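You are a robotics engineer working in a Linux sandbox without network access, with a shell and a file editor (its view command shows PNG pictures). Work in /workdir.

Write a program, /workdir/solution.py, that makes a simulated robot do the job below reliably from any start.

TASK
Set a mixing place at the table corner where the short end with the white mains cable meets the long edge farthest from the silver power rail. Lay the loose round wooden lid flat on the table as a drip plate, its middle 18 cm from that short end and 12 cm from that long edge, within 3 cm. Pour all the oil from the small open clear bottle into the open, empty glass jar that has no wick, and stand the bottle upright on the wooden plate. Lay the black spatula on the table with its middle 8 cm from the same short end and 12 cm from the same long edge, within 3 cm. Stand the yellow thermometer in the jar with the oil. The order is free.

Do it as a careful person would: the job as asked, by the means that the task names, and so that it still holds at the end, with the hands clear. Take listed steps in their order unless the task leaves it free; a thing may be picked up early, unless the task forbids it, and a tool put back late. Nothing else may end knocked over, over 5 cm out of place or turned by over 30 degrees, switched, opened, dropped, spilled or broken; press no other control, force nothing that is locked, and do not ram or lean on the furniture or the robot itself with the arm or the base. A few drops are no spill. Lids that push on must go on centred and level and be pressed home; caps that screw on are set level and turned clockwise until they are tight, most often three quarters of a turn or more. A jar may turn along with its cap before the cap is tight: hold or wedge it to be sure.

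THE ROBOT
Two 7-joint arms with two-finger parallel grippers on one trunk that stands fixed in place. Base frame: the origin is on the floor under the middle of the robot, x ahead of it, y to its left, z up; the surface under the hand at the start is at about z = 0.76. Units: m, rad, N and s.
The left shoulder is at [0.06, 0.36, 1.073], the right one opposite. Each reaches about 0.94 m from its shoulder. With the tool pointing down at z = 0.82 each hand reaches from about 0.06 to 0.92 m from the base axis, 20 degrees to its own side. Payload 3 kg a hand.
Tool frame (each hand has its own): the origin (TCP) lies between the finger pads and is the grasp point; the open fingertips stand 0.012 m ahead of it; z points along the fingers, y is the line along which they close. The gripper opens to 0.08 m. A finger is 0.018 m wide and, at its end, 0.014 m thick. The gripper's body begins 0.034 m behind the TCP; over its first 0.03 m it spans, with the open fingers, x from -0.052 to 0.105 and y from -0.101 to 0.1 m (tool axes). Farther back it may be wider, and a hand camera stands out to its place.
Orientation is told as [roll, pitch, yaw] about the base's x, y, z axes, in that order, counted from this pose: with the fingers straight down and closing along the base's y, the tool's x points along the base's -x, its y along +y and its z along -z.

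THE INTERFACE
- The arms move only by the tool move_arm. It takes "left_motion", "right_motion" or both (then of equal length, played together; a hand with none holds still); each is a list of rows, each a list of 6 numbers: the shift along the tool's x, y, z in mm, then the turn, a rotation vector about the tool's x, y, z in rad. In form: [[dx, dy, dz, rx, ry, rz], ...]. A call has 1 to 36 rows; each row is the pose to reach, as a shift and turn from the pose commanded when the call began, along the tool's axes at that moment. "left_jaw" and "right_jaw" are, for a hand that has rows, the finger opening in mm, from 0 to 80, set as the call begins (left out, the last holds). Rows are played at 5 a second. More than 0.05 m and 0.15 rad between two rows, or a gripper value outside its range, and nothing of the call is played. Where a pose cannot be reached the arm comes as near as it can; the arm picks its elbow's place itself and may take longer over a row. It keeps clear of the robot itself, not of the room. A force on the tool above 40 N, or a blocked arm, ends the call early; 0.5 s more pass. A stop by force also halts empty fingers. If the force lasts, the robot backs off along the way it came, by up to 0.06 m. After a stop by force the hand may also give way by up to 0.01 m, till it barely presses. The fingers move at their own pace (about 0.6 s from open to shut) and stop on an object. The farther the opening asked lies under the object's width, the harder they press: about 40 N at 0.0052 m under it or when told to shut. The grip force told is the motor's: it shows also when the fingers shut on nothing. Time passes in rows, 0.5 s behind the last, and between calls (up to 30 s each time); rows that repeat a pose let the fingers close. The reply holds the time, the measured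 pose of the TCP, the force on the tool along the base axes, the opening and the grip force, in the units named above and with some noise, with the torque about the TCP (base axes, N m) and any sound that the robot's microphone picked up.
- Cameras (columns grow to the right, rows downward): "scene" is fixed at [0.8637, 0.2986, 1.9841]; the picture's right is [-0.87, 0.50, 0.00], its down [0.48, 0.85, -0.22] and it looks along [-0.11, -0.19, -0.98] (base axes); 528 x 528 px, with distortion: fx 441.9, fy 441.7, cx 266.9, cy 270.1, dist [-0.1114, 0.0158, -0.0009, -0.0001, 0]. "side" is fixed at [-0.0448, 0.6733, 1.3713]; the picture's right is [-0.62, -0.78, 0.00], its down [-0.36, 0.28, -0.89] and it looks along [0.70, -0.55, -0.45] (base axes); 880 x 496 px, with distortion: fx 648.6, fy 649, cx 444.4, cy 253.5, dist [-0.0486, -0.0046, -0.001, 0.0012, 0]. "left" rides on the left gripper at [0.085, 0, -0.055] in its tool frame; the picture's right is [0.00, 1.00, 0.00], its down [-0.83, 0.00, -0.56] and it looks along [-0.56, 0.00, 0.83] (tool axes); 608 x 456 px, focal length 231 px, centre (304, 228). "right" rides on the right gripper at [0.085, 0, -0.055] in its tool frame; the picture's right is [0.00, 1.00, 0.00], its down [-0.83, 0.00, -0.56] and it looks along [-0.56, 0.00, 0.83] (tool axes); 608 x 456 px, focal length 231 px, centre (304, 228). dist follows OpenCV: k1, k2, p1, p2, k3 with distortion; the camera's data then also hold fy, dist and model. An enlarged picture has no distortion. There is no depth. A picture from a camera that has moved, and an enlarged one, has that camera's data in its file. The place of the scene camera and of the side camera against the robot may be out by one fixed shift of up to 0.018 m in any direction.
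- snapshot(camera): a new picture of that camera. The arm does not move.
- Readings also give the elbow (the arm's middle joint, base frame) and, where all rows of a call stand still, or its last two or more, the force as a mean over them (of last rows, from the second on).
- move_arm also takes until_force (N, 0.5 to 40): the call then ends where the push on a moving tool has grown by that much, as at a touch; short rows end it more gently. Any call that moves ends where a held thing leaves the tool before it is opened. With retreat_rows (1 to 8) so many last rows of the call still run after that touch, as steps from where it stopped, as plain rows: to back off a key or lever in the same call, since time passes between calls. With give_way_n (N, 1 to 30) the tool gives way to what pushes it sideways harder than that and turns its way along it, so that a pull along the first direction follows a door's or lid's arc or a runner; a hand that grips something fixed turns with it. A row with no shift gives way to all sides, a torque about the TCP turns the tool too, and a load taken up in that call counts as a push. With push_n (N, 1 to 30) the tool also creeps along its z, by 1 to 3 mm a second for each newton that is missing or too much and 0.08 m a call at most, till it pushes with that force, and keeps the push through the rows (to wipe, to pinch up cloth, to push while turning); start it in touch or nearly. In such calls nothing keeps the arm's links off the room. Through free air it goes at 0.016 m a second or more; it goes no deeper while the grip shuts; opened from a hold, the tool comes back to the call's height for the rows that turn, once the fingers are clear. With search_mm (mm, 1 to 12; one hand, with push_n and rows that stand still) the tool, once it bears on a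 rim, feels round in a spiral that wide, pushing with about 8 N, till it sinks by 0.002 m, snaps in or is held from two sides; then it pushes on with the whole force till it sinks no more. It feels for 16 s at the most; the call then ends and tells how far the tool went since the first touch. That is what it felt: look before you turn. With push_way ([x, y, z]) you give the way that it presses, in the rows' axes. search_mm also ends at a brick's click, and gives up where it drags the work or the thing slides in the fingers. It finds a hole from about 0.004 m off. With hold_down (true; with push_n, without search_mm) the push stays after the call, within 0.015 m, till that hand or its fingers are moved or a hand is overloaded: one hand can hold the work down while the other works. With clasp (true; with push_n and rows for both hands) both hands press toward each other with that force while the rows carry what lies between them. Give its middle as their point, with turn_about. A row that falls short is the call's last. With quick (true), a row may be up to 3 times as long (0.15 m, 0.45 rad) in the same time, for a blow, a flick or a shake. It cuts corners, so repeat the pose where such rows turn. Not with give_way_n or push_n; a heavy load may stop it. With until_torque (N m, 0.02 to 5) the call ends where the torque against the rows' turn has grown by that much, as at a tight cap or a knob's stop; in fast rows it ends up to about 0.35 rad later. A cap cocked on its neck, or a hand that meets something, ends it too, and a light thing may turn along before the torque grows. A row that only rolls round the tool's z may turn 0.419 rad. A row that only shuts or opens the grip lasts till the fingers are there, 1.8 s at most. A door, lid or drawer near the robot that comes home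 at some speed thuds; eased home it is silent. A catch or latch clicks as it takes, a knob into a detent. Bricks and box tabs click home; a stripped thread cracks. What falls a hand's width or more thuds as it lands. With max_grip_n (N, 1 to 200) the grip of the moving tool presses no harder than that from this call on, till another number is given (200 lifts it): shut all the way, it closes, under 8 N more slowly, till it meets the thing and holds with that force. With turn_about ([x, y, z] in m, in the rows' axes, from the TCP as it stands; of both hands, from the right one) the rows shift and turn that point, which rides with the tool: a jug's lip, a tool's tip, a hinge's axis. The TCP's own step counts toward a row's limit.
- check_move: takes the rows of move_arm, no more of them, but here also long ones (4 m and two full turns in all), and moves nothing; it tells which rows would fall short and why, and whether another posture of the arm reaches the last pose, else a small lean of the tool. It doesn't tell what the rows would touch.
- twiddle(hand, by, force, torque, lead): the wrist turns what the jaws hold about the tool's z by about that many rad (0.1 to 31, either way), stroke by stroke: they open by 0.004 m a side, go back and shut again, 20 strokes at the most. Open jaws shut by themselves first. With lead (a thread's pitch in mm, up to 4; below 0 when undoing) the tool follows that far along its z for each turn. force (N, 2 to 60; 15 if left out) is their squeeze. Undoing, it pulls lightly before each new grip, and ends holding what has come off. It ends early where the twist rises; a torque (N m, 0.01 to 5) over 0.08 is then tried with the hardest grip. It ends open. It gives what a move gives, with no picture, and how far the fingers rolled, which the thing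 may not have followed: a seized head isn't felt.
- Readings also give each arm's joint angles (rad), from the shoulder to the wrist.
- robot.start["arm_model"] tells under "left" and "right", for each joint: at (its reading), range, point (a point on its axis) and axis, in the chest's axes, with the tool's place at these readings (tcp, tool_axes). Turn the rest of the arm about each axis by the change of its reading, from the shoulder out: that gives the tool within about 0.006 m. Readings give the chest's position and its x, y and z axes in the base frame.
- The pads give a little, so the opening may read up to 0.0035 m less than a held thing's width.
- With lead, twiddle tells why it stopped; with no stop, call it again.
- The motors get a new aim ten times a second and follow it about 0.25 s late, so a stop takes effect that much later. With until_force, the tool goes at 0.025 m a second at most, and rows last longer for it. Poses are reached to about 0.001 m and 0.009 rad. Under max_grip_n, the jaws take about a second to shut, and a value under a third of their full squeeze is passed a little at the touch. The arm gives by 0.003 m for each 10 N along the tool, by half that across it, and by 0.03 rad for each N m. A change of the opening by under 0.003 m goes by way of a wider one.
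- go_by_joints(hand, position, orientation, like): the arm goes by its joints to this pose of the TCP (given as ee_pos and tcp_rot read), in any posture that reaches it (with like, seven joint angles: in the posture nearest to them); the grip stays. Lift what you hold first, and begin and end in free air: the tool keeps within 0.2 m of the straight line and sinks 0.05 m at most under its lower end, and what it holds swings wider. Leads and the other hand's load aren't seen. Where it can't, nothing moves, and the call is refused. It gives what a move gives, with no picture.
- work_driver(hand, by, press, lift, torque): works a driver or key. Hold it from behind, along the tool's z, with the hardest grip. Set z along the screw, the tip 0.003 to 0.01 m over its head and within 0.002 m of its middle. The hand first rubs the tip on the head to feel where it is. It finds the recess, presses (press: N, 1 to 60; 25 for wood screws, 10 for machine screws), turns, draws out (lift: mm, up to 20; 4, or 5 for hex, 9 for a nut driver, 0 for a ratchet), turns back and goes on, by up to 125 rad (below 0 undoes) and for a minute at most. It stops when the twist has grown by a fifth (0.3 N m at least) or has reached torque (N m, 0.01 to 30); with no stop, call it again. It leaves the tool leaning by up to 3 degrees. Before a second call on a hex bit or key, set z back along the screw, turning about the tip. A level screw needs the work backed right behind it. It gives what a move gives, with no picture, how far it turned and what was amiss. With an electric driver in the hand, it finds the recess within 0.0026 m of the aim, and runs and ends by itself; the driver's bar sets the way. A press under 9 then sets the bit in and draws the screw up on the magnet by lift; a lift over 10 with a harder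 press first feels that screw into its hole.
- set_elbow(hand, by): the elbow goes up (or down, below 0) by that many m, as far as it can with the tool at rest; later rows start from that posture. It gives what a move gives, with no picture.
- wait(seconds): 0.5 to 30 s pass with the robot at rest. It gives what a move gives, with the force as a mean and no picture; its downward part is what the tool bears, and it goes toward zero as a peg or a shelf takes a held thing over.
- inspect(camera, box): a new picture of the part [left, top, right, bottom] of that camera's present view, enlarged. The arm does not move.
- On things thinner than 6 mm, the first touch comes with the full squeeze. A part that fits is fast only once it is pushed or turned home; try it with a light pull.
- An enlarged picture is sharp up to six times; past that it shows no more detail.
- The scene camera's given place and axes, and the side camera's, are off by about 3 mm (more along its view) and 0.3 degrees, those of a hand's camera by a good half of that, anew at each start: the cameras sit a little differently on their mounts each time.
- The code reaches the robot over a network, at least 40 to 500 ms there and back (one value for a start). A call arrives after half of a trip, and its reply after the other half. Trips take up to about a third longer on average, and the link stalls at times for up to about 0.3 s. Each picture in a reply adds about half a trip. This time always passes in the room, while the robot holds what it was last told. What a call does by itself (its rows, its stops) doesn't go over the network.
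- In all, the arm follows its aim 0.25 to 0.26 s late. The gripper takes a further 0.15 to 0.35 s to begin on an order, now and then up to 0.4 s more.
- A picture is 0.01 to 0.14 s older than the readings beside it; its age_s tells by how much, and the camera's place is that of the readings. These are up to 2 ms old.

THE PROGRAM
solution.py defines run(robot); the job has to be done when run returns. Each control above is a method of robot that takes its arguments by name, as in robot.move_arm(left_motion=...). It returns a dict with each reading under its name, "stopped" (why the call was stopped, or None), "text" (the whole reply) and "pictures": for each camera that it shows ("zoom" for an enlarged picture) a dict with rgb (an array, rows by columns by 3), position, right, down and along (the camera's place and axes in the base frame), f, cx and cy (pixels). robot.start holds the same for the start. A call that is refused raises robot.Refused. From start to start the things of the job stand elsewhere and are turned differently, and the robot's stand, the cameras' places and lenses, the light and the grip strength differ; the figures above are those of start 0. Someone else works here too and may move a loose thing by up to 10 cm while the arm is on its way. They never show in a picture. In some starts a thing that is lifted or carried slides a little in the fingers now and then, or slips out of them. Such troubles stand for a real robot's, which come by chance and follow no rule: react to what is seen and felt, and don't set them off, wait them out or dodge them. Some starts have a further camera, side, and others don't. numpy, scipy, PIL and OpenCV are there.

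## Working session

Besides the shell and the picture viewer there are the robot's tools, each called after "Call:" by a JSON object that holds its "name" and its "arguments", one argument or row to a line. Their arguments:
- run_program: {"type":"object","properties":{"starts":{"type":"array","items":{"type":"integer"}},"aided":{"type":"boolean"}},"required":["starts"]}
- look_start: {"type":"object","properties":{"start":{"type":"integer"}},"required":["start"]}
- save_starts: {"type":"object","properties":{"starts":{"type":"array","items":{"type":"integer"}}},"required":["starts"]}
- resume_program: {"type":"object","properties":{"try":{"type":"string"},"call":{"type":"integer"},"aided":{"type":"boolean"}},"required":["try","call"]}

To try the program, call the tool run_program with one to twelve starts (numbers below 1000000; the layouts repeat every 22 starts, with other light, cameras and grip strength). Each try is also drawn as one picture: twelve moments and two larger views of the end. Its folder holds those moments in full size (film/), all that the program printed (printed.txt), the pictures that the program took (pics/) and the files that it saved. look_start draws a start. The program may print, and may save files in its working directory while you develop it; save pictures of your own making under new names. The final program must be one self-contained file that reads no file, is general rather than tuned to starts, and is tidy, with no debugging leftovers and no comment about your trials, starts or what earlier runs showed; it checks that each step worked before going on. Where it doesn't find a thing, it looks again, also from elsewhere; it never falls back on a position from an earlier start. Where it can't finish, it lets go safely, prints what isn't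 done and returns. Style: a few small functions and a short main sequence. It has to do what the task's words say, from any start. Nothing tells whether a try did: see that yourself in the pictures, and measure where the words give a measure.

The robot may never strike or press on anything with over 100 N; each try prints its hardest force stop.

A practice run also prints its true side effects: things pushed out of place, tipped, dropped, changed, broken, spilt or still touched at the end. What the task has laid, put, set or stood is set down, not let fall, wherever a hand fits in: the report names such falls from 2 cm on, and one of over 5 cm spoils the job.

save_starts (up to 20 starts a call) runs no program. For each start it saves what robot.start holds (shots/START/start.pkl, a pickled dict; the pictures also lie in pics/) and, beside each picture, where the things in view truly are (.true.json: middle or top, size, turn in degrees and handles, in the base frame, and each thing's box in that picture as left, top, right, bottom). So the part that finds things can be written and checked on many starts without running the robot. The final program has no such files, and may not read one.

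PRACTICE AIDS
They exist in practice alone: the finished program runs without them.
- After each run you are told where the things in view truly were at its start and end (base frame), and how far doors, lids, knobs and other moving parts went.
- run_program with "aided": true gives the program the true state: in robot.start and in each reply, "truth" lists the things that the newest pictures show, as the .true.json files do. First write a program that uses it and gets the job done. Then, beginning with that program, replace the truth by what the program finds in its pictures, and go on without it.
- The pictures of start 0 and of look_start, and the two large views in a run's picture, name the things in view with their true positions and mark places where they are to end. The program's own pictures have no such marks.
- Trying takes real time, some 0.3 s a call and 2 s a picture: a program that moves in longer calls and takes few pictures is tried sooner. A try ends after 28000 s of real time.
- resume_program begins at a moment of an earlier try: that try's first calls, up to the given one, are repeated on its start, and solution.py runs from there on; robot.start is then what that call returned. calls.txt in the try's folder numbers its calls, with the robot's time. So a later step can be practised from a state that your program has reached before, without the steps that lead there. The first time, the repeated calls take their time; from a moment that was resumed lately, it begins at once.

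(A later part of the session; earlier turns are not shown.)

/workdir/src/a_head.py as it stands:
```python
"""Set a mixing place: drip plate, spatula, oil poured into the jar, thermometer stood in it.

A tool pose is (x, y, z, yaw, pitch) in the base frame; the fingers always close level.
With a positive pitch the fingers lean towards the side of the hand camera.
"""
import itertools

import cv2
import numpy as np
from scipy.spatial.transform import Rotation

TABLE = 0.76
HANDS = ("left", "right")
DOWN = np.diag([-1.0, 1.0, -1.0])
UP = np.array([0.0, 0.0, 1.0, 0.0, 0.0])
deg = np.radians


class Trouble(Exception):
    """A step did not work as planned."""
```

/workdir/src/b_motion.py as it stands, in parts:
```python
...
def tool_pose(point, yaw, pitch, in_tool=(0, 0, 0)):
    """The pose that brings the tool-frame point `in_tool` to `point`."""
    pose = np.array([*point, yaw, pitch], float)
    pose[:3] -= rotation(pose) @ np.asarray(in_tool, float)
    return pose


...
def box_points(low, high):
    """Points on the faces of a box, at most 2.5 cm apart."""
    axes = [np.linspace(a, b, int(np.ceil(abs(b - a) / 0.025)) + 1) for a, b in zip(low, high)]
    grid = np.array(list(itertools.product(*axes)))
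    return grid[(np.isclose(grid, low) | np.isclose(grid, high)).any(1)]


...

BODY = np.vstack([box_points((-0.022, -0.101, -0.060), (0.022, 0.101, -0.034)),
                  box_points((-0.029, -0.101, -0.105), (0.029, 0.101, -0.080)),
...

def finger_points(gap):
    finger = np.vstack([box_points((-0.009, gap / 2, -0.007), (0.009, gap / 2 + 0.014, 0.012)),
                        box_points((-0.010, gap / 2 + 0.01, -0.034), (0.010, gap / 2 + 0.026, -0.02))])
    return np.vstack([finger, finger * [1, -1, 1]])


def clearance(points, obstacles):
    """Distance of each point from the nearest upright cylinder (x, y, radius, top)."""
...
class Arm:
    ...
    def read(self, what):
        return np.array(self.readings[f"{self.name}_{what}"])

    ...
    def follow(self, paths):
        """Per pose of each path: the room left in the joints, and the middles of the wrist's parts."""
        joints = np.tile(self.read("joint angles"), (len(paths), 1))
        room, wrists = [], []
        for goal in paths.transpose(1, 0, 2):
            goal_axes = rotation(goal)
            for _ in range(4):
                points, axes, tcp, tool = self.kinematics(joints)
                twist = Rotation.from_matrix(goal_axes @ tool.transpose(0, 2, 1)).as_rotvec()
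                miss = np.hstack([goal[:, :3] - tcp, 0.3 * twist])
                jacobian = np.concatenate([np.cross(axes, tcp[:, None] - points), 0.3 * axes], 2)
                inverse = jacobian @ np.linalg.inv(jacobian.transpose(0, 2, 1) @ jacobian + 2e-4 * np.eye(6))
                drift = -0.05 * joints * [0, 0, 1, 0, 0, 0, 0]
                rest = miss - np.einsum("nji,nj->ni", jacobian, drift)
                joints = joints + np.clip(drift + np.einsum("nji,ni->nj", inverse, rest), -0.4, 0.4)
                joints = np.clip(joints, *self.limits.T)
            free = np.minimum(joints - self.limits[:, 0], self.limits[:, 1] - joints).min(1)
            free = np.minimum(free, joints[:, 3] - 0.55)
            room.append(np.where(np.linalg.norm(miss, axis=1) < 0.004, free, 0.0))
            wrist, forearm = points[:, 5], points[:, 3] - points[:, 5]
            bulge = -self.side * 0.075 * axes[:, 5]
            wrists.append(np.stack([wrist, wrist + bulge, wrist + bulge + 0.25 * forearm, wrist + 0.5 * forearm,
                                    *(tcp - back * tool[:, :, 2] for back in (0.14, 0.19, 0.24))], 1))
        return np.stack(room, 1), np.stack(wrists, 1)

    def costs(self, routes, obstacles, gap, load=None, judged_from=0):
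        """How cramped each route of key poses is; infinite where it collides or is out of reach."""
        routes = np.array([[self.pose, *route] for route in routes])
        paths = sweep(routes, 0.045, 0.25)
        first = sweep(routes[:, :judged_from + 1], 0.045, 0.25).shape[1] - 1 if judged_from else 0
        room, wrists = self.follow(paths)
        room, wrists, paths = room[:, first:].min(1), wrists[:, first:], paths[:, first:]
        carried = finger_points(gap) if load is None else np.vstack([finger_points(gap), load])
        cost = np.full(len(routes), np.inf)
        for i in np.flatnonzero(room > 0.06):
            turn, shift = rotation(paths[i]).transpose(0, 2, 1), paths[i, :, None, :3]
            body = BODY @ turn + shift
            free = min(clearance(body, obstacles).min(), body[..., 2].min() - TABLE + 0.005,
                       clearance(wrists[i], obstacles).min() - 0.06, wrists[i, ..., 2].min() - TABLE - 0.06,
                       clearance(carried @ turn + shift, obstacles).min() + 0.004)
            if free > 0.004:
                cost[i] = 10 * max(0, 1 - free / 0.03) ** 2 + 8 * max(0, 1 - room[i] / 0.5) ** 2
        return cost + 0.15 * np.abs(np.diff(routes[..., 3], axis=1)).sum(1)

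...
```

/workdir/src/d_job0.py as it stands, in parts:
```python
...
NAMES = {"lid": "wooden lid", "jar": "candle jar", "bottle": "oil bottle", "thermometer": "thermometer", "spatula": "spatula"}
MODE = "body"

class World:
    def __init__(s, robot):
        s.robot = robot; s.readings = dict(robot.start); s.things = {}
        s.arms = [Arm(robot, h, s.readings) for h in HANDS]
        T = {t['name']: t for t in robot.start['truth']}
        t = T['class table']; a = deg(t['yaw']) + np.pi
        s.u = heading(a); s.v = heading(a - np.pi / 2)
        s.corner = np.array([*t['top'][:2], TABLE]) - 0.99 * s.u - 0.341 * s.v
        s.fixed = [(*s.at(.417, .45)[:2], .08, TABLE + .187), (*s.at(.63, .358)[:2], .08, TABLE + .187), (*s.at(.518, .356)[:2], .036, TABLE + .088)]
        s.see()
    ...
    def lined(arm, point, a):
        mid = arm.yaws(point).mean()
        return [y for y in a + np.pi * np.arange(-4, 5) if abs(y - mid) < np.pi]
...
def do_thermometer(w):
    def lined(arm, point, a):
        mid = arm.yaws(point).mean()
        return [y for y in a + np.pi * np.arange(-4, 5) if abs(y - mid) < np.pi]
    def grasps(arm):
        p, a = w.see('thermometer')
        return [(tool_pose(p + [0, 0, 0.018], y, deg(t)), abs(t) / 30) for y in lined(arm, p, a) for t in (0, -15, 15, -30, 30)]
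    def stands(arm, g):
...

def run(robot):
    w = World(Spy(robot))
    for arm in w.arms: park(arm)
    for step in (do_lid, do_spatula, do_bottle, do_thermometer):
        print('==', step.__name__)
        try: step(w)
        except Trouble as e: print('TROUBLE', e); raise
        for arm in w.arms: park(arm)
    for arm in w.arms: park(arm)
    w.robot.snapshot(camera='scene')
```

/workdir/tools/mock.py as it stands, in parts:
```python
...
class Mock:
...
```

View /workdir/view/a.png

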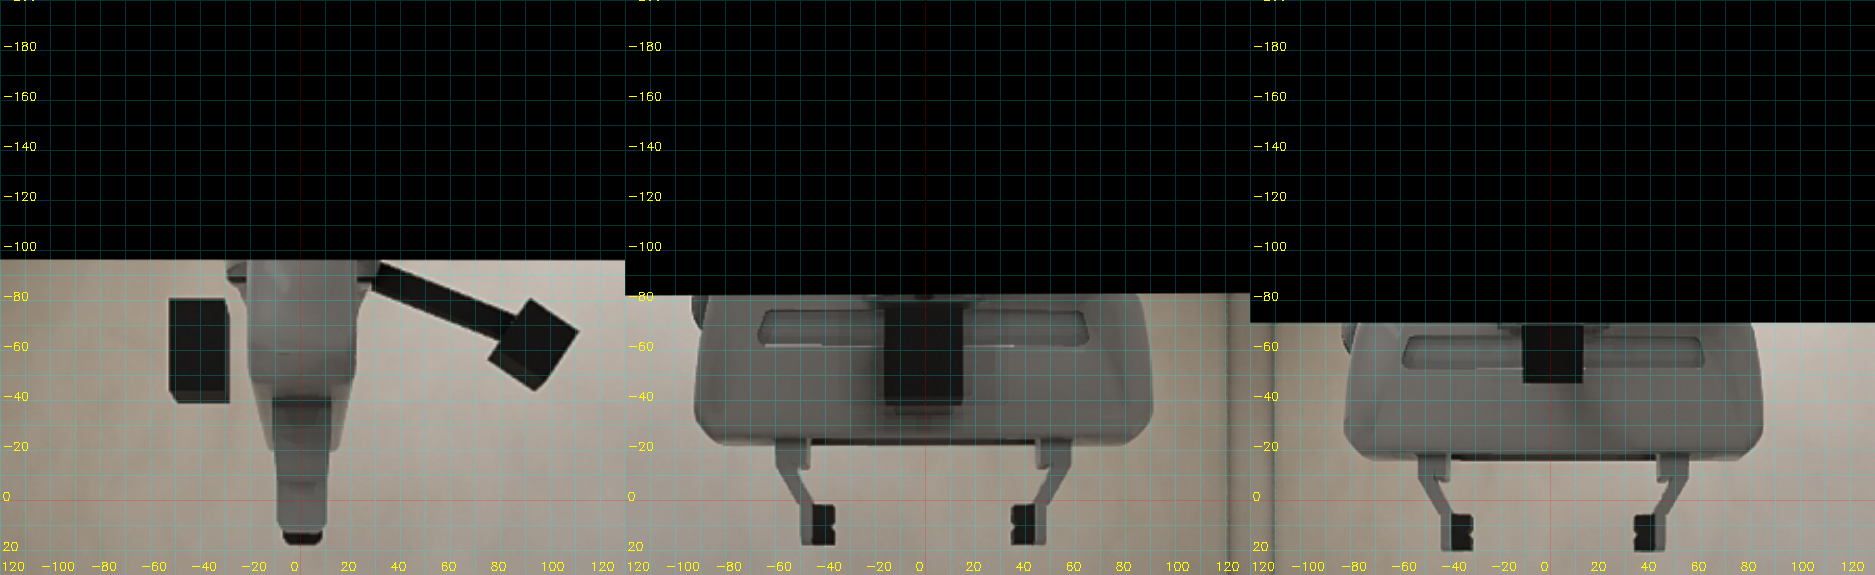

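```bash
cd /workdir; python3 - <<'E'
s=open('src/b_motion.py').read()
a=s.index("BODY = np.vstack"); b=s.index("def finger_points")
s=s[:a]+'''CAMERA_OUTLINE = ((0.045, -0.078), (0.06, -0.072), (0.076, -0.057), (0.094, -0.046), (0.111, -0.068), (0.092, -0.08))
BODY = np.vstack([box_points((-0.021, -0.101, -0.060), (0.021, 0.101, -0.035)),
                  box_points((-0.029, -0.101, -0.105), (0.029, 0.101, -0.080)),
                  box_points((-0.052, -0.017, -0.082), (-0.030, 0.017, -0.044)),
                  box_points((0.020, -0.080, -0.140), (0.068, 0.080, -0.115)),
                  [(x, y, z) for x, z in CAMERA_OUTLINE for y in (-0.013, 0, 0.013)]])
WRIST_RADII = np.array([0.058, 0.058, 0.048, 0.06, 0.046, 0.046, 0.05])


'''+s[b:]
s=s.replace("clearance(wrists[i], obstacles).min() - 0.06, wrists[i, ..., 2].min() - TABLE - 0.06,","(np.minimum(clearance(wrists[i], obstacles), wrists[i, ..., 2] - TABLE) - WRIST_RADII).min(),")
s=s.replace("joints[:, 3] - 0.55","joints[:, 3] - 0.45")
open('src/b_motion.py','w').write(s)
s=open('src/d_job0.py').read()
s=s.replace("[:2], .08, TABLE + .187)","[:2], .072, TABLE + .187)")
s=s.replace("(tool_pose(p + [0, 0, 0.018], y, deg(t)), abs(t) / 30) for y in lined(arm, p, a) for t in (0, -15, 15, -30, 30)","(tool_pose(p + [0, 0, 0.019], y, deg(t)), abs(t) / 30) for y in lined(arm, p, a) for t in (0, 7, 14, 21, 30, -15)")
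s=s.replace("''' '''","")
open('src/d_job0.py','w').write(s)
E
cat src/a_head.py src/b_motion.py src/spy.py src/d_job0.py > solution.py
cat > tools/plan_all.py <<'E'
import sys; sys.path.insert(0,'/workdir/tools')
from mock import *
import solution as S, io, contextlib, time
S.MODE=sys.argv[1]
for i in map(int,sys.argv[2:]):
    b=io.StringIO(); t=time.time(); ok='ok'
    with contextlib.redirect_stdout(b):
        try: S.run(Mock(S,i))
        except S.Trouble: ok='FAIL'
    L=[l.split() for l in b.getvalue().split('\n') if 'chose' in l]
    print(i,ok,round(time.time()-t),' '.join(l[2][0]+l[1] for l in L),flush=True)
E
cd scratch; (python3 ../tools/plan_all.py body $(seq 0 21) > body.txt &  python3 ../tools/plan_all.py neck $(seq 0 21) > neck.txt; wait); paste -d'\n' body.txt neck.txt
```

```text
0 ok 7 r0.08 r0.38 l0.89 l1.1 r4.54 r3.76 r1.16 l0.59 l0.23
0 ok 7 r0.08 r0.38 l0.89 l1.1 r3.44 r3.76 r1.11 l0.59 l0.23
1 ok 5 r2.14 r1.86 l1.99 l1.1 r5.73 r3.81 r1.12 l2.57 l2.04
1 ok 5 r2.14 r1.86 l1.99 l1.1 r3.59 r3.64 r1.06 l2.57 l2.04
2 ok 4 r0.02 r0.28 l1.07 l1.1 l4.31 l2.94 l0.27 l1.4 l0.06
2 ok 5 r0.02 r0.28 l1.07 l1.1 r3.36 r3.72 r0.95 l1.4 l0.06
3 FAIL 1 r0.01 r0.27
3 FAIL 1 r0.01 r0.27
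4 ok 4 r0.05 r0.3 l1.62 l1.31 r4.5 r3.76 r1.08 l0.58 l0.12
4 ok 4 r0.05 r0.3 l1.62 l1.31 r3.44 r3.76 r1.03 l0.58 l0.12
5 ok 4 r0.05 r0.3 l1.01 l1.43 r4.53 r3.76 r1.01 l0.58 l0.06
5 ok 4 r0.05 r0.3 l1.01 l1.43 r3.44 r3.76 r0.94 l0.58 l0.06
6 FAIL 1 r0.03 r0.3
6 FAIL 1 r0.03 r0.3
7 ok 4 r0.05 r0.46 l3.49 l1.64 r4.57 r3.75 r1.03 l0.55 l0.08
7 ok 4 r0.05 r0.46 l3.49 l1.64 r3.47 r3.75 r0.98 l0.55 l0.08
8 FAIL 2 r0.01 r0.28 l1.91 l1.72
8 ok 5 r0.01 r0.28 l1.91 l1.72 l6.24 l2.93 l0.21 l0.51 l0.07
9 ok 4 r0.02 r0.29 l1.03 l1.1 r5.54 r4.8 r1.48 l2.61 l1.99
9 ok 4 r0.02 r0.29 l1.03 l1.1 r4.9 r4.32 r1.27 l2.61 l1.99
10 ok 4 r0.01 r0.28 l1.99 l1.11 l5.29 l3.74 l0.26 l0.5 l0.07
10 ok 4 r0.01 r0.28 l1.99 l1.11 r3.41 r3.78 r0.91 l0.5 l0.07
11 ok 4 r0.05 r0.45 l3.49 l1.49 r4.39 r3.52 r1.02 l0.54 l0.05
11 ok 4 r0.05 r0.45 l3.49 l1.49 r3.51 r3.78 r0.98 l0.54 l0.05
12 ok 4 r0.01 r0.3 l4.89 l2.27 r4.51 r3.74 r0.97 l0.6 l0.09
12 ok 4 r0.01 r0.3 l4.89 l2.27 r3.45 r3.74 r0.66 l0.6 l0.09
13 FAIL 2 r0.01 r0.27 l1.99 l1.1
13 ok 4 r0.01 r0.27 l1.99 l1.1 r5.55 r3.97 r0.94 l0.52 l0.09
14 ok 4 r0.04 r0.31 l4.86 l1.91 r4.48 r3.75 r1.01 l0.6 l0.09
14 ok 4 r0.04 r0.31 l4.86 l1.91 r3.42 r3.75 r0.97 l0.6 l0.09
15 ok 4 r0.04 r0.31 l3.39 l1.57 r4.48 r3.75 r1.01 l0.6 l0.1
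15 ok 4 r0.04 r0.31 l3.39 l1.57 r3.42 r3.75 r0.97 l0.6 l0.1
16 ok 4 r0.01 r0.28 l3.47 l3.73 r4.53 r3.75 r0.98 l0.56 l0.06
16 ok 4 r0.01 r0.28 l3.47 l3.73 r3.47 r3.75 r0.93 l0.56 l0.06
17 ok 4 r0.02 r0.88 l2.41 l2.33 l4.19 l2.95 l0.29 l0.52 l0.02
17 ok 4 r0.02 r0.88 l2.41 l2.33 l2.87 l2.73 l0.23 l0.52 l0.02
18 ok 4 r0.05 r0.46 l10.06 l2.55 r4.56 r3.75 r1.1 l0.55 l0.08
18 ok 4 r0.05 r0.46 l10.06 l2.55 r3.47 r3.75 r0.97 l0.55 l0.08
19 ok 4 r1.65 r0.46 r0.84 r1.29 r4.29 r3.53 r13.07 l0.42 l0.44
19 ok 5 r1.65 r0.46 r0.84 r1.29 r3.23 r2.92 r1.47 l0.42 l0.44
20 ok 5 r2.09 r2.22 l1.03 l1.3 l4.63 l2.78 l0.26 l0.54 l0.06
20 FAIL 4 r2.09 r2.22 l1.03 l1.3 r3.08
21 ok 4 r0.01 r0.28 l2.72 l1.57 r4.49 r3.76 r0.99 l0.58 l0.06
21 ok 4 r0.01 r0.28 l2.72 l1.57 r3.44 r3.76 r0.94 l0.58 l0.06
```

```bash
cd /workdir; sed -i 's/^MODE = "body"/MODE = "neck"/' src/d_job0.py; python3 - <<'E'
s=open('/workdir/src/d_job0.py').read()
s=s.replace("def run(robot):\n","def run(robot):\n    import sys\n    if type(robot).__name__ != 'Mock': sys.stdout = open('out.txt', 'w', buffering=1)\n")
open('/workdir/src/d_job0.py','w').write(s)
E
cat src/a_head.py src/b_motion.py src/spy.py src/d_job0.py > solution.py
```

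```text
(no output)
```

Call:
{"name": "run_program", "arguments": {
  "starts": [0,8,1],
  "aided": true
}}

```text
start 0: the program ran to its end; ended at 188 s after 77 calls; force stops 0; side effects: none; picture: runs/009_start0/film.png
truly, at the start (base frame, m): wooden lid middle [0.643, -0.163, 0.771], turned -135.0 degrees; class table top [1.167, 0.417, 0.76], turned -135.0 degrees; oil bottle middle [0.746, 0.004, 0.805], turned -43.0 degrees; candle jar middle [0.47, 0.146, 0.8], turned 145.0 degrees; spatula middle [0.62, 0.166, 0.765], turned -45.0 degrees; thermometer middle [0.701, 0.26, 0.775], turned -135.0 degrees; jar top [0.47, 0.146, 0.77], turned 145.0 degrees; bottle stand middle [1.203, 0.217, 0.78], turned 147.0 degrees; melter lid middle [0.839, -0.065, 0.938], turned -127.0 degrees; laminated menu middle [0.686, -0.194, 0.761], turned -43.0 degrees; laminated guide middle [0.689, -0.195, 0.762], turned -44.0 degrees; work mat middle [0.698, -0.194, 0.76], turned -43.0 degrees; care card middle [0.681, -0.248, 0.762], turned -43.0 degrees; wick tube middle [0.496, -0.243, 0.766], turned -132.0 degrees; melter handle middle [0.848, 0.005, 0.875], turned to 0.0 degrees (shut 0.0, open 132.0); melter heat switch middle [0.812, -0.101, 0.784], turned to -0.0 degrees (shut 0.0, open 14.0)
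truly, at the end (base frame, m): wooden lid middle [0.438, 0.001, 0.768], turned -110.0 degrees; class table top [1.167, 0.417, 0.76], turned -135.0 degrees; oil bottle middle [0.437, 0.0, 0.822], turned -13.0 degrees; candle jar middle [0.47, 0.147, 0.8], turned 144.0 degrees; spatula middle [0.367, -0.07, 0.764], turned -47.0 degrees; thermometer middle [0.464, 0.126, 0.842], turned -167.0 degrees; jar top [0.47, 0.147, 0.77], turned 144.0 degrees; bottle stand middle [1.203, 0.217, 0.78], turned 147.0 degrees; wick tube middle [0.496, -0.243, 0.766], turned -132.0 degrees
truly, parts that move: melter handle turns from 0 (shut) to 132 (open) degrees: 0 at the start, 0 to 0 on the way, 0 at the end; melter heat switch turns from 0 (shut) to 14 (open) degrees: -0 at the start, -0 to -0 on the way, -0 at the end; power button slides from 0 (shut) to 1 (open) mm: -0 at the start, -0 to -0 on the way, -0 at the end; unit button slides from 0 (shut) to 1 (open) mm: -0 at the start, -0 to -0 on the way, -0 at the end; melter handle turns from 0 (shut) to 132 (open) degrees: 0 at the start, 0 to 0 on the way, 0 at the end; melter handle turns from 0 (shut) to 132 (open) degrees: 0 at the start, 0 to 0 on the way, 0 at the end; melter handle turns from 0 (shut) to 132 (open) degrees: 0 at the start, 0 to 0 on the way, 0 at the end

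start 8: the program crashed; ended at 142 s after 66 calls; force stops 0; side effects: thermometer is still touched; picture: runs/009_start8/film.png
truly, at the start (base frame, m): wooden lid middle [0.643, -0.163, 0.771], turned -135.0 degrees; class table top [1.167, 0.417, 0.76], turned -135.0 degrees; oil bottle middle [0.746, 0.004, 0.805], turned -43.0 degrees; candle jar middle [0.616, 0.08, 0.8], turned 41.0 degrees; spatula middle [0.637, 0.166, 0.765], turned -45.0 degrees; thermometer middle [0.701, 0.26, 0.775], turned -135.0 degrees; jar top [0.616, 0.08, 0.77], turned 41.0 degrees; bottle stand middle [1.224, 0.209, 0.78], turned -48.0 degrees; wick tube middle [0.496, -0.243, 0.766], turned -132.0 degrees; probe cap middle [0.649, 0.312, 0.766], turned -135.0 degrees; wick sticker middle [0.644, 0.022, 0.762], turned -121.0 degrees; sticker backing middle [0.644, 0.023, 0.761], turned -121.0 degrees; melter lid middle [0.839, -0.065, 0.938], turned -127.0 degrees
truly, at the end (base frame, m): wooden lid middle [0.439, 0.0, 0.768], turned -140.0 degrees; class table top [1.167, 0.417, 0.76], turned -135.0 degrees; oil bottle middle [0.437, -0.003, 0.822], turned 30.0 degrees; candle jar middle [0.616, 0.08, 0.8], turned 41.0 degrees; spatula middle [0.368, -0.07, 0.764], turned -47.0 degrees; thermometer middle [0.702, 0.261, 0.775], turned -135.0 degrees; jar top [0.616, 0.08, 0.77], turned 41.0 degrees; bottle stand middle [1.224, 0.209, 0.78], turned -48.0 degrees; power button middle [0.736, 0.212, 0.789], slid to -0.0 (shut 0.0, open 0.001); unit button middle [0.753, 0.228, 0.789], slid to -0.0 (shut 0.0, open 0.001); work mat middle [0.778, 0.283, 0.76], turned -135.0 degrees; laminated menu middle [0.769, 0.295, 0.762], turned -134.0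 degrees; laminated guide middle [0.765, 0.297, 0.761], turned -134.0 degrees; candle wick middle [0.846, 0.191, 0.765], turned -52.0 degrees; wick tube middle [0.757, 0.095, 0.767], turned -42.0 degrees; probe cap middle [0.65, 0.313, 0.766], turned -135.0 degrees
truly, parts that move: melter handle turns from 0 (shut) to 132 (open) degrees: 0 at the start, 0 to 0 on the way, 0 at the end; power button slides from 0 (shut) to 1 (open) mm: -0 at the start, -0 to -0 on the way, -0 at the end; unit button slides from 0 (shut) to 1 (open) mm: -0 at the start, -0 to -0 on the way, -0 at the end; melter handle turns from 0 (shut) to 132 (open) degrees: 0 at the start, 0 to 0 on the way, 0 at the end; melter handle turns from 0 (shut) to 132 (open) degrees: 0 at the start, 0 to 0 on the way, 0 at the end; melter handle turns from 0 (shut) to 132 (open) degrees: 0 at the start, 0 to 0 on the way, 0 at the end; melter heat switch turns from 0 (shut) to 14 (open) degrees: -0 at the start, -0 to -0 on the way, -0 at the end
Traceback (most recent call last):
  File "solution.py", line 510, in run
    try: step(w)
         ~~~~^^^
  File "solution.py", line 490, in do_thermometer
    route = choose([(c, arm, r) for c, r in zip(cost, R)])[2]
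            ~~~~~~^^^^^^^^^^^^^^^^^^^^^^^^^^^^^^^^^^^^^^^^
  File "solution.py", line 321, in choose
    raise Trouble('no way')
<run_path>.Trouble: no way

start 1: the program ran to its end; ended at 163 s after 77 calls; force stops 1, the hardest at 40 N; side effects: none; picture: runs/009_start1/film.png
truly, at the start (base frame, m): wooden lid middle [0.714, -0.162, 0.771], turned -135.0 degrees; class table top [1.238, 0.417, 0.76], turned -135.0 degrees; oil bottle middle [0.817, 0.004, 0.805], turned -43.0 degrees; candle jar middle [0.592, 0.053, 0.8], turned -36.0 degrees; spatula middle [0.691, 0.172, 0.765], turned -45.0 degrees; thermometer middle [0.772, 0.26, 0.775], turned -135.0 degrees; jar top [0.592, 0.053, 0.77], turned -36.0 degrees; bottle stand middle [1.34, 0.192, 0.78], turned -135.0 degrees; wick tube middle [0.567, -0.243, 0.766], turned -132.0 degrees; care card middle [0.752, -0.248, 0.762], turned -43.0 degrees; probe cap middle [0.72, 0.312, 0.766], turned -135.0 degrees; laminated menu middle [0.757, -0.194, 0.761], turned -43.0 degrees; laminated guide middle [0.76, -0.195, 0.762], turned -44.0 degrees; work mat middle [0.769, -0.194, 0.76], turned -43.0 degrees; wick sticker middle [0.715, 0.022, 0.762], turned -121.0 degrees; sticker backing middle [0.715, 0.023, 0.761], turned -121.0 degrees
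truly, at the end (base frame, m): wooden lid middle [0.509, 0.0, 0.768], turned -98.0 degrees; class table top [1.238, 0.417, 0.76], turned -135.0 degrees; oil bottle middle [0.513, -0.001, 0.822], turned -29.0 degrees; candle jar middle [0.592, 0.053, 0.8], turned -36.0 degrees; spatula middle [0.436, -0.072, 0.764], turned -47.0 degrees; thermometer middle [0.601, 0.034, 0.843], turned -163.0 degrees; jar top [0.592, 0.053, 0.77], turned -36.0 degrees; bottle stand middle [1.34, 0.192, 0.78], turned -135.0 degrees
truly, parts that move: melter heat switch turns from 0 (shut) to 14 (open) degrees: -0 at the start, -0 to -0 on the way, -0 at the end; power button slides from 0 (shut) to 1 (open) mm: -0 at the start, -0 to -0 on the way, -0 at the end; unit button slides from 0 (shut) to 1 (open) mm: -0 at the start, -0 to -0 on the way, -0 at the end; melter handle turns from 0 (shut) to 132 (open) degrees: 0 at the start, 0 to 0 on the way, 0 at the end; melter handle turns from 0 (shut) to 132 (open) degrees: 0 at the start, 0 to 0 on the way, 0 at the end; melter handle turns from 0 (shut) to 132 (open) degrees: 0 at the start, 0 to 0 on the way, 0 at the end; melter handle turns from 0 (shut) to 132 (open) degrees: 0 at the start, 0 to 0 on the way, 0 at the end
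```

```bash
cd /workdir; cat > tools/lg.sh <<'E'
#!/bin/bash
# compact log
sed -E 's/ q\[[^]]*\]//; s/ TEXT stopped in row[^|]*STOPPED/ STOPPED/; s/; the commanded pose now.*//' /workdir/runs/$1/log.txt | grep -v 'every row is in reach' | cut -c1-${2:-260}
E
chmod +x tools/lg.sh; cat runs/009_start0/out.txt | tail -14; tools/lg.sh 009_start0 | tail -48; echo; tools/lg.sh 009_start1 400| grep -B3 -A3 -i '40 N\|limit\|block' | head -30; ls runs/009_start0/pics | grep png | tr '\n' ' '
```

```text
== do_bottle
  chose 3.44 right [0.745 0.005 0.835 2.582 1.082] of 19
stop None
gap 0.038 39.5
  chose 3.76 right [ 0.471  0.144  0.88   2.461 -1.147] of 8
[0.0, -0.2, -0.5]
  chose 1.1 right [0.436 0.    0.853 3.119 1.087] of 15
touch True -0.0001
== do_thermometer
  chose 0.59 left [ 0.75   0.211  0.779 -0.785  0.122] of 3
stop None
gap 0.0445 40.0
  chose 0.24 left [ 0.472  0.092  0.903 -1.528 -0.806] of 15
in stopped in row 28 (left hand): the force on the tool changed by as much as was asked; the commanded pose now lies on the row's line, as far along as the tool got [-0.0001965   0.00859081  0.00572431  0.00225153 -0.0559755 ]
36 t=None inspect camera=right box=[239, 205, 369, 335]
37 t=85.3 move_arm until_force=6 right[13] p[0.7438, 0.0041, 0.8358] r[0.004, 1.079, 2.588] F[0.3, 0.5, 0.2] gap 0.0797 g0.0
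38 t=87.6 move_arm right_jaw=0 max_grip_n=200 right[5] p[0.7441, 0.0044, 0.8359] r[0.0, 1.087, 2.585] F[0.6, 0.6, 0.6] gap 0.038 g39.5
39 t=None inspect camera=right box=[193, 217, 411, 435]
41 t=95.9 move_arm  right[32] p[0.4021, 0.1996, 0.8654] r[-0.002, 1.084, 2.461] F[-0.5, 0.2, -1.2] gap 0.038 g39.9
      TRUTH oil bottle [0.403, 0.199, 0.835] y-50.0 t0
42 t=None inspect camera=right box=[138, 49, 466, 377]
43 t=100.0 move_arm  right[14] p[0.44, 0.1688, 0.8769] r[0.0, 0.129, 2.461] F[0.3, 0.4, -2.0] gap 0.038 g39.1
      TRUTH oil bottle [0.421, 0.184, 0.858] y-59.0 t55
44 t=106.1 move_arm  right[26] p[0.4518, 0.1605, 0.8755] r[-0.002, -0.488, 2.459] F[0.3, 0.0, -1.3] gap 0.038 g38.9
      TRUTH oil bottle [0.428, 0.18, 0.874] y-131.0 t90
45 t=None inspect camera=side box=[405, 249, 619, 463]
46 t=111.0 move_arm  right[18] p[0.4717, 0.1442, 0.8804] r[0.014, -1.147, 2.447] F[-0.1, 0.1, -0.8] gap 0.0378 g38.4
      TRUTH oil bottle [0.453, 0.16, 0.898] y160.0 t128
47 t=None inspect camera=side box=[405, 249, 619, 463]
48 t=118.4 wait seconds=6
49 t=None inspect camera=side box=[405, 249, 619, 463]
50 t=None inspect camera=right box=[95, 17, 511, 433]
51 t=126.6 move_arm  right[32] p[0.4009, 0.2002, 0.863] r[0.0, 1.089, 2.463] F[-0.3, -0.1, -1.5] gap 0.0378 g39.2
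      TRUTH oil bottle [0.402, 0.199, 0.833] y-51.0 t0
53 t=131.7 move_arm  right[18] p[0.4363, 0.0006, 0.8611] r[-0.009, 1.085, 3.108] F[-0.3, -0.6, -0.5] gap 0.0378 g39.0
      TRUTH oil bottle [0.438, 0.0, 0.831] y-13.0 t0
54 t=134.0 move_arm until_force=3 right[15] p[0.4356, 0.0008, 0.8528] r[0.009, 1.089, 3.117] F[-0.4, 0.0, 0.2] gap 0.0378 g38.3 STOPPED stopped in row 7 (right hand): the force on the tool changed by as much as was asked
      TRUTH oil bottle [0.437, 0.001, 0.823] y-13.0 t0
55 t=136.2 move_arm right_jaw=80.0 max_grip_n=200 right[5] p[0.4356, 0.0009, 0.8528] r[0.007, 1.089, 3.115] F[-0.8, 0.2, -0.5] gap 0.08 g0.0
56 t=138.2 move_arm  right[6] p[0.3828, 0.0021, 0.8811] r[0.007, 1.091, 3.124] F[0.0, -0.5, 0.5] gap 0.08 g0.1
57 t=140.1 move_arm  right[5] p[0.3822, 0.0012, 1.0295] r[-0.016, 1.087, 3.105] F[0.7, 0.2, 0.5] gap 0.08 g0.0
58 t=143.7 move_arm right_jaw=80.0 right[14] p[0.4009, -0.2493, 1.0763] r[0.002, 0.55, 1.548] F[-0.3, -0.2, -0.2] gap 0.08 g0.0
59 t=147.3 move_arm right_jaw=80.0 right[14] p[0.4213, -0.4998, 1.1194] r[0.005, -0.003, 0.003] F[-0.5, -0.1, -0.6] gap 0.08 g0.1
61 t=151.6 move_arm left_jaw=70.0 left[14] p[0.7543, 0.2055, 1.0287] r[-0.003, 0.127, -0.789] F[-0.3, -0.6, 0.0] gap 0.0699 g0.1
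62 t=None inspect camera=left box=[216, 77, 392, 253]
63 t=154.2 move_arm  left[6] p[0.756, 0.2063, 0.8399] r[0.0, 0.119, -0.787] F[-0.2, 0.1, -0.5] gap 0.0699 g0.1
64 t=None inspect camera=left box=[216, 135, 388, 307]
65 t=158.3 move_arm until_force=6 left[14] p[0.7501, 0.2119, 0.7791] r[0.0, 0.119, -0.778] F[0.0, 0.6, 0.6] gap 0.0699 g0.1
66 t=160.6 move_arm left_jaw=0 max_grip_n=200 left[5] p[0.7501, 0.2118, 0.7792] r[0.0, 0.119, -0.778] F[-0.3, 0.1, 0.2] gap 0.0445 g40.0
68 t=165.8 move_arm  left[20] p[0.4712, 0.0927, 1.0046] r[0.005, -1.018, -1.532] F[0.1, 0.1, 0.0] gap 0.0445 g39.7
      TRUTH thermometer [0.471, 0.118, 0.94] y-178.0 t155
69 t=172.3 move_arm until_force=2 left[30] p[0.4716, 0.1006, 0.9085] r[-0.005, -0.862, -1.526] F[0.6, -0.2, -0.7] gap 0.0445 g40.3 STOPPED stopped in row 28 (left hand): the force on the tool changed by as much as was asked
      TRUTH thermometer [0.47, 0.136, 0.849] y-178.0 t146
70 t=None inspect camera=side box=[405, 249, 619, 463]
71 t=174.8 move_arm left_jaw=60.0 max_grip_n=200 left[5] p[0.4716, 0.1005, 0.9086] r[0.004, -0.853, -1.533] F[0.4, 0.6, 0.2] gap 0.0603 g0.0
      TRUTH thermometer [0.464, 0.126, 0.842] y-167.0 t138
72 t=176.9 move_arm  left[6] p[0.4699, 0.1462, 0.9482] r[-0.009, -0.848, -1.524] F[0.1, 0.4, -1.5] gap 0.0603 g0.1
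73 t=178.8 move_arm  left[4] p[0.4701, 0.1467, 1.0298] r[0.004, -0.854, -1.538] F[0.1, -0.8, 0.6] gap 0.0603 g0.0
74 t=182.7 wait seconds=3
75 t=None inspect camera=side box=[405, 249, 619, 463]
76 t=187.4 move_arm left_jaw=80.0 left[16] p[0.42, 0.499, 1.1201] r[-0.002, 0.0, -0.002] F[0.0, 0.0, 0.2] gap 0.08 g0.0
77 t=None snapshot camera=scene TEXT taken

23 t=44.9 move_arm left_jaw=0 max_grip_n=200 left[5] p[0.645, 0.2089, 0.7738] r[0.003, 0.0, -0.778] F[0.5, 0.4, 0.1] gap 0.0132 g37.9
25 t=50.5 move_arm  left[25] p[0.3904, -0.0316, 0.781] r[-0.001, -0.002, -0.793] F[-0.2, 0.3, 0.0] gap 0.0132 g38.2
      TRUTH spatula [0.434, -0.071, 0.772] y-47.0 t14
26 t=52.8 move_arm until_force=3 left[15] p[0.3917, -0.0327, 0.7723] r[0.0, -0.004, -0.786] F[-0.6, 0.3, -0.3] gap 0.0131 g38.1 TEXT stops so far: 1, the hardest at 40 N|stopped in row 9 (left hand): the force on the tool passed its limit at 40 N (the readings are from after the stop); the commanded pose is now the measured one STOPPED stopped in row 9 (left hand): the force on the tool passed its
      TRUTH spatula [0.436, -0.072, 0.765] y-47.0 t14
27 t=54.8 move_arm left_jaw=30.0 max_grip_n=200 left[5] p[0.3916, -0.0327, 0.7723] r[0.0, -0.004, -0.786] F[-0.1, -0.4, -0.6] gap 0.0297 g0.0 TEXT stops so far: 1, the hardest at 40 N
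      TRUTH spatula [0.436, -0.072, 0.764] y-47.0 t4
28 t=56.5 move_arm  left[6] p[0.3913, -0.0323, 0.8322] r[0.0, -0.007, -0.785] F[0.5, -0.3, -0.8] gap 0.0297 g0.0 TEXT stops so far: 1, the hardest at 40 N
29 t=58.3 move_arm  left[6] p[0.392, -0.0329, 1.0311] r[0.0, -0.009, -0.785] F[-0.6, 0.2, 0.8] gap 0.0297 g0.1 TEXT stops so far: 1, the hardest at 40 N
30 t=63.0 move_arm left_jaw=80.0 left[16] p[0.4212, 0.5002, 1.1201] r[0.0, 0.007, -0.002] F[0.3, -1.4, -0.4] gap 0.0801 g0.0 TEXT stops so far: 1, the hardest at 40 N
32 t=67.2 move_arm right_jaw=80.0 right[13] p[0.5941, -0.2395, 1.0761] r[-0.003, 0.546, 1.4] F[-0.1, 0.3, 1.0] gap 0.0797 g0.1 TEXT stops so far: 1, the hardest at 40 N
33 t=70.5 move_arm right_jaw=80.0 right[13] p[0.7636, 0.0229, 1.0282] r[0.003, 1.08, 2.812] F[-0.1, 0.3, 0.2] gap 0.0797 g0.1 TEXT stops so far: 1, the hardest at 40 N
34 t=None inspect camera=right box=[224, 221, 384, 381]
35 t=72.4 move_arm  right[6] p[0.765, 0.0227, 0.8624] r[-0.005, 1.081, 2.799] F[0.3, -0.5, 0.1] gap 0.0797 g0.1 TEXT stops so far: 1, the hardest at 40 N
36 t=None inspect camera=right box=[239, 204, 369, 334]
37 t=75.8 move_arm until_force=6 right[14] p[0.8158, 0.0035, 0.8368] r[-0.005, 1.081, 2.798] F[0.4, -0.1, -0.3] gap 0.0797 g0.1 TEXT stops so far: 1, the hardest at 40 N
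38 t=78.0 move_arm right_jaw=0 max_grip_n=200 right[5] p[0.8158, 0.0037, 0.8369] r[-0.005, 1.081, 2.799] F[-0.3, 0.2, 0.8] gap 0.0393 g38.0 TEXT stops so far: 1, the hardest at 40 N
39 t=None inspect camera=right box=[194, 219, 410, 436]
41 t=84.4 move_arm  right[28] p[0.5231, 0.1052, 0.8643] r[-0.003, 1.085, 2.491] F[0.1, 0.4, -0.8] gap 0.0393 g38.1 TEXT stops so far: 1, the hardest at 40 N
      TRUTH oil bottle [0.524, 0.105, 0.833] y-61.0 t1
42 t=None inspect camera=right box=[138, 48, 468, 378]
43 t=88.0 move_arm  right[14] p[0.5636, 0.0747, 0.877] r[-0.003, 0.123, 2.492] F[-0.2, -0.9, -1.5] gap 0.0393 g37.9 TEXT stops so far: 1, the hardest at 40 N
      TRUTH oil bottle [0.544, 0.09, 0.858] y-74.0 t55
44 t=93.8 move_arm  right[26] p[0.5732, 0.0651, 0.8737] r[0.007, -0.496, 2.489] F[0.0, 0.0, -1.2] gap 0.0391 g37.9 TEXT stops so far: 1, the hardest at 40 N
      TRUTH oil bottle [0.548, 0.084, 0.873] y-127.0 t90
45 t=None inspect camera=side box=[537, 197, 693, 353]
46 t=98.1 move_arm  right[18] p[0.5933, 0.0507, 0.8794] r[-0.002, -1.15, 2.491] F[0.6, 0.1, -1.3] gap 0.0389 g38.0 TEXT stops so far: 1, the hardest at 40 N
      TRUTH oil bottle [0.573, 0.066, 0.897] y178.0 t127
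47 t=None inspect camera=side box=[537, 197, 693, 353]
48 t=104.7 wait seconds=6 TEXT stops so far: 1, the hardest at 40 N
000_left.png 000_right.png 000_scene.png 000_side.png 006_zoom.png 009_zoom.png 025_zoom.png 028_zoom.png 046_zoom.png 048_zoom.png 052_zoom.png 056_zoom.png 060_zoom.png 062_zoom.png 065_zoom.png 066_zoom.png 082_zoom.png 084_zoom.png 092_zoom.png 098_zoom.png 100_scene.png 
```

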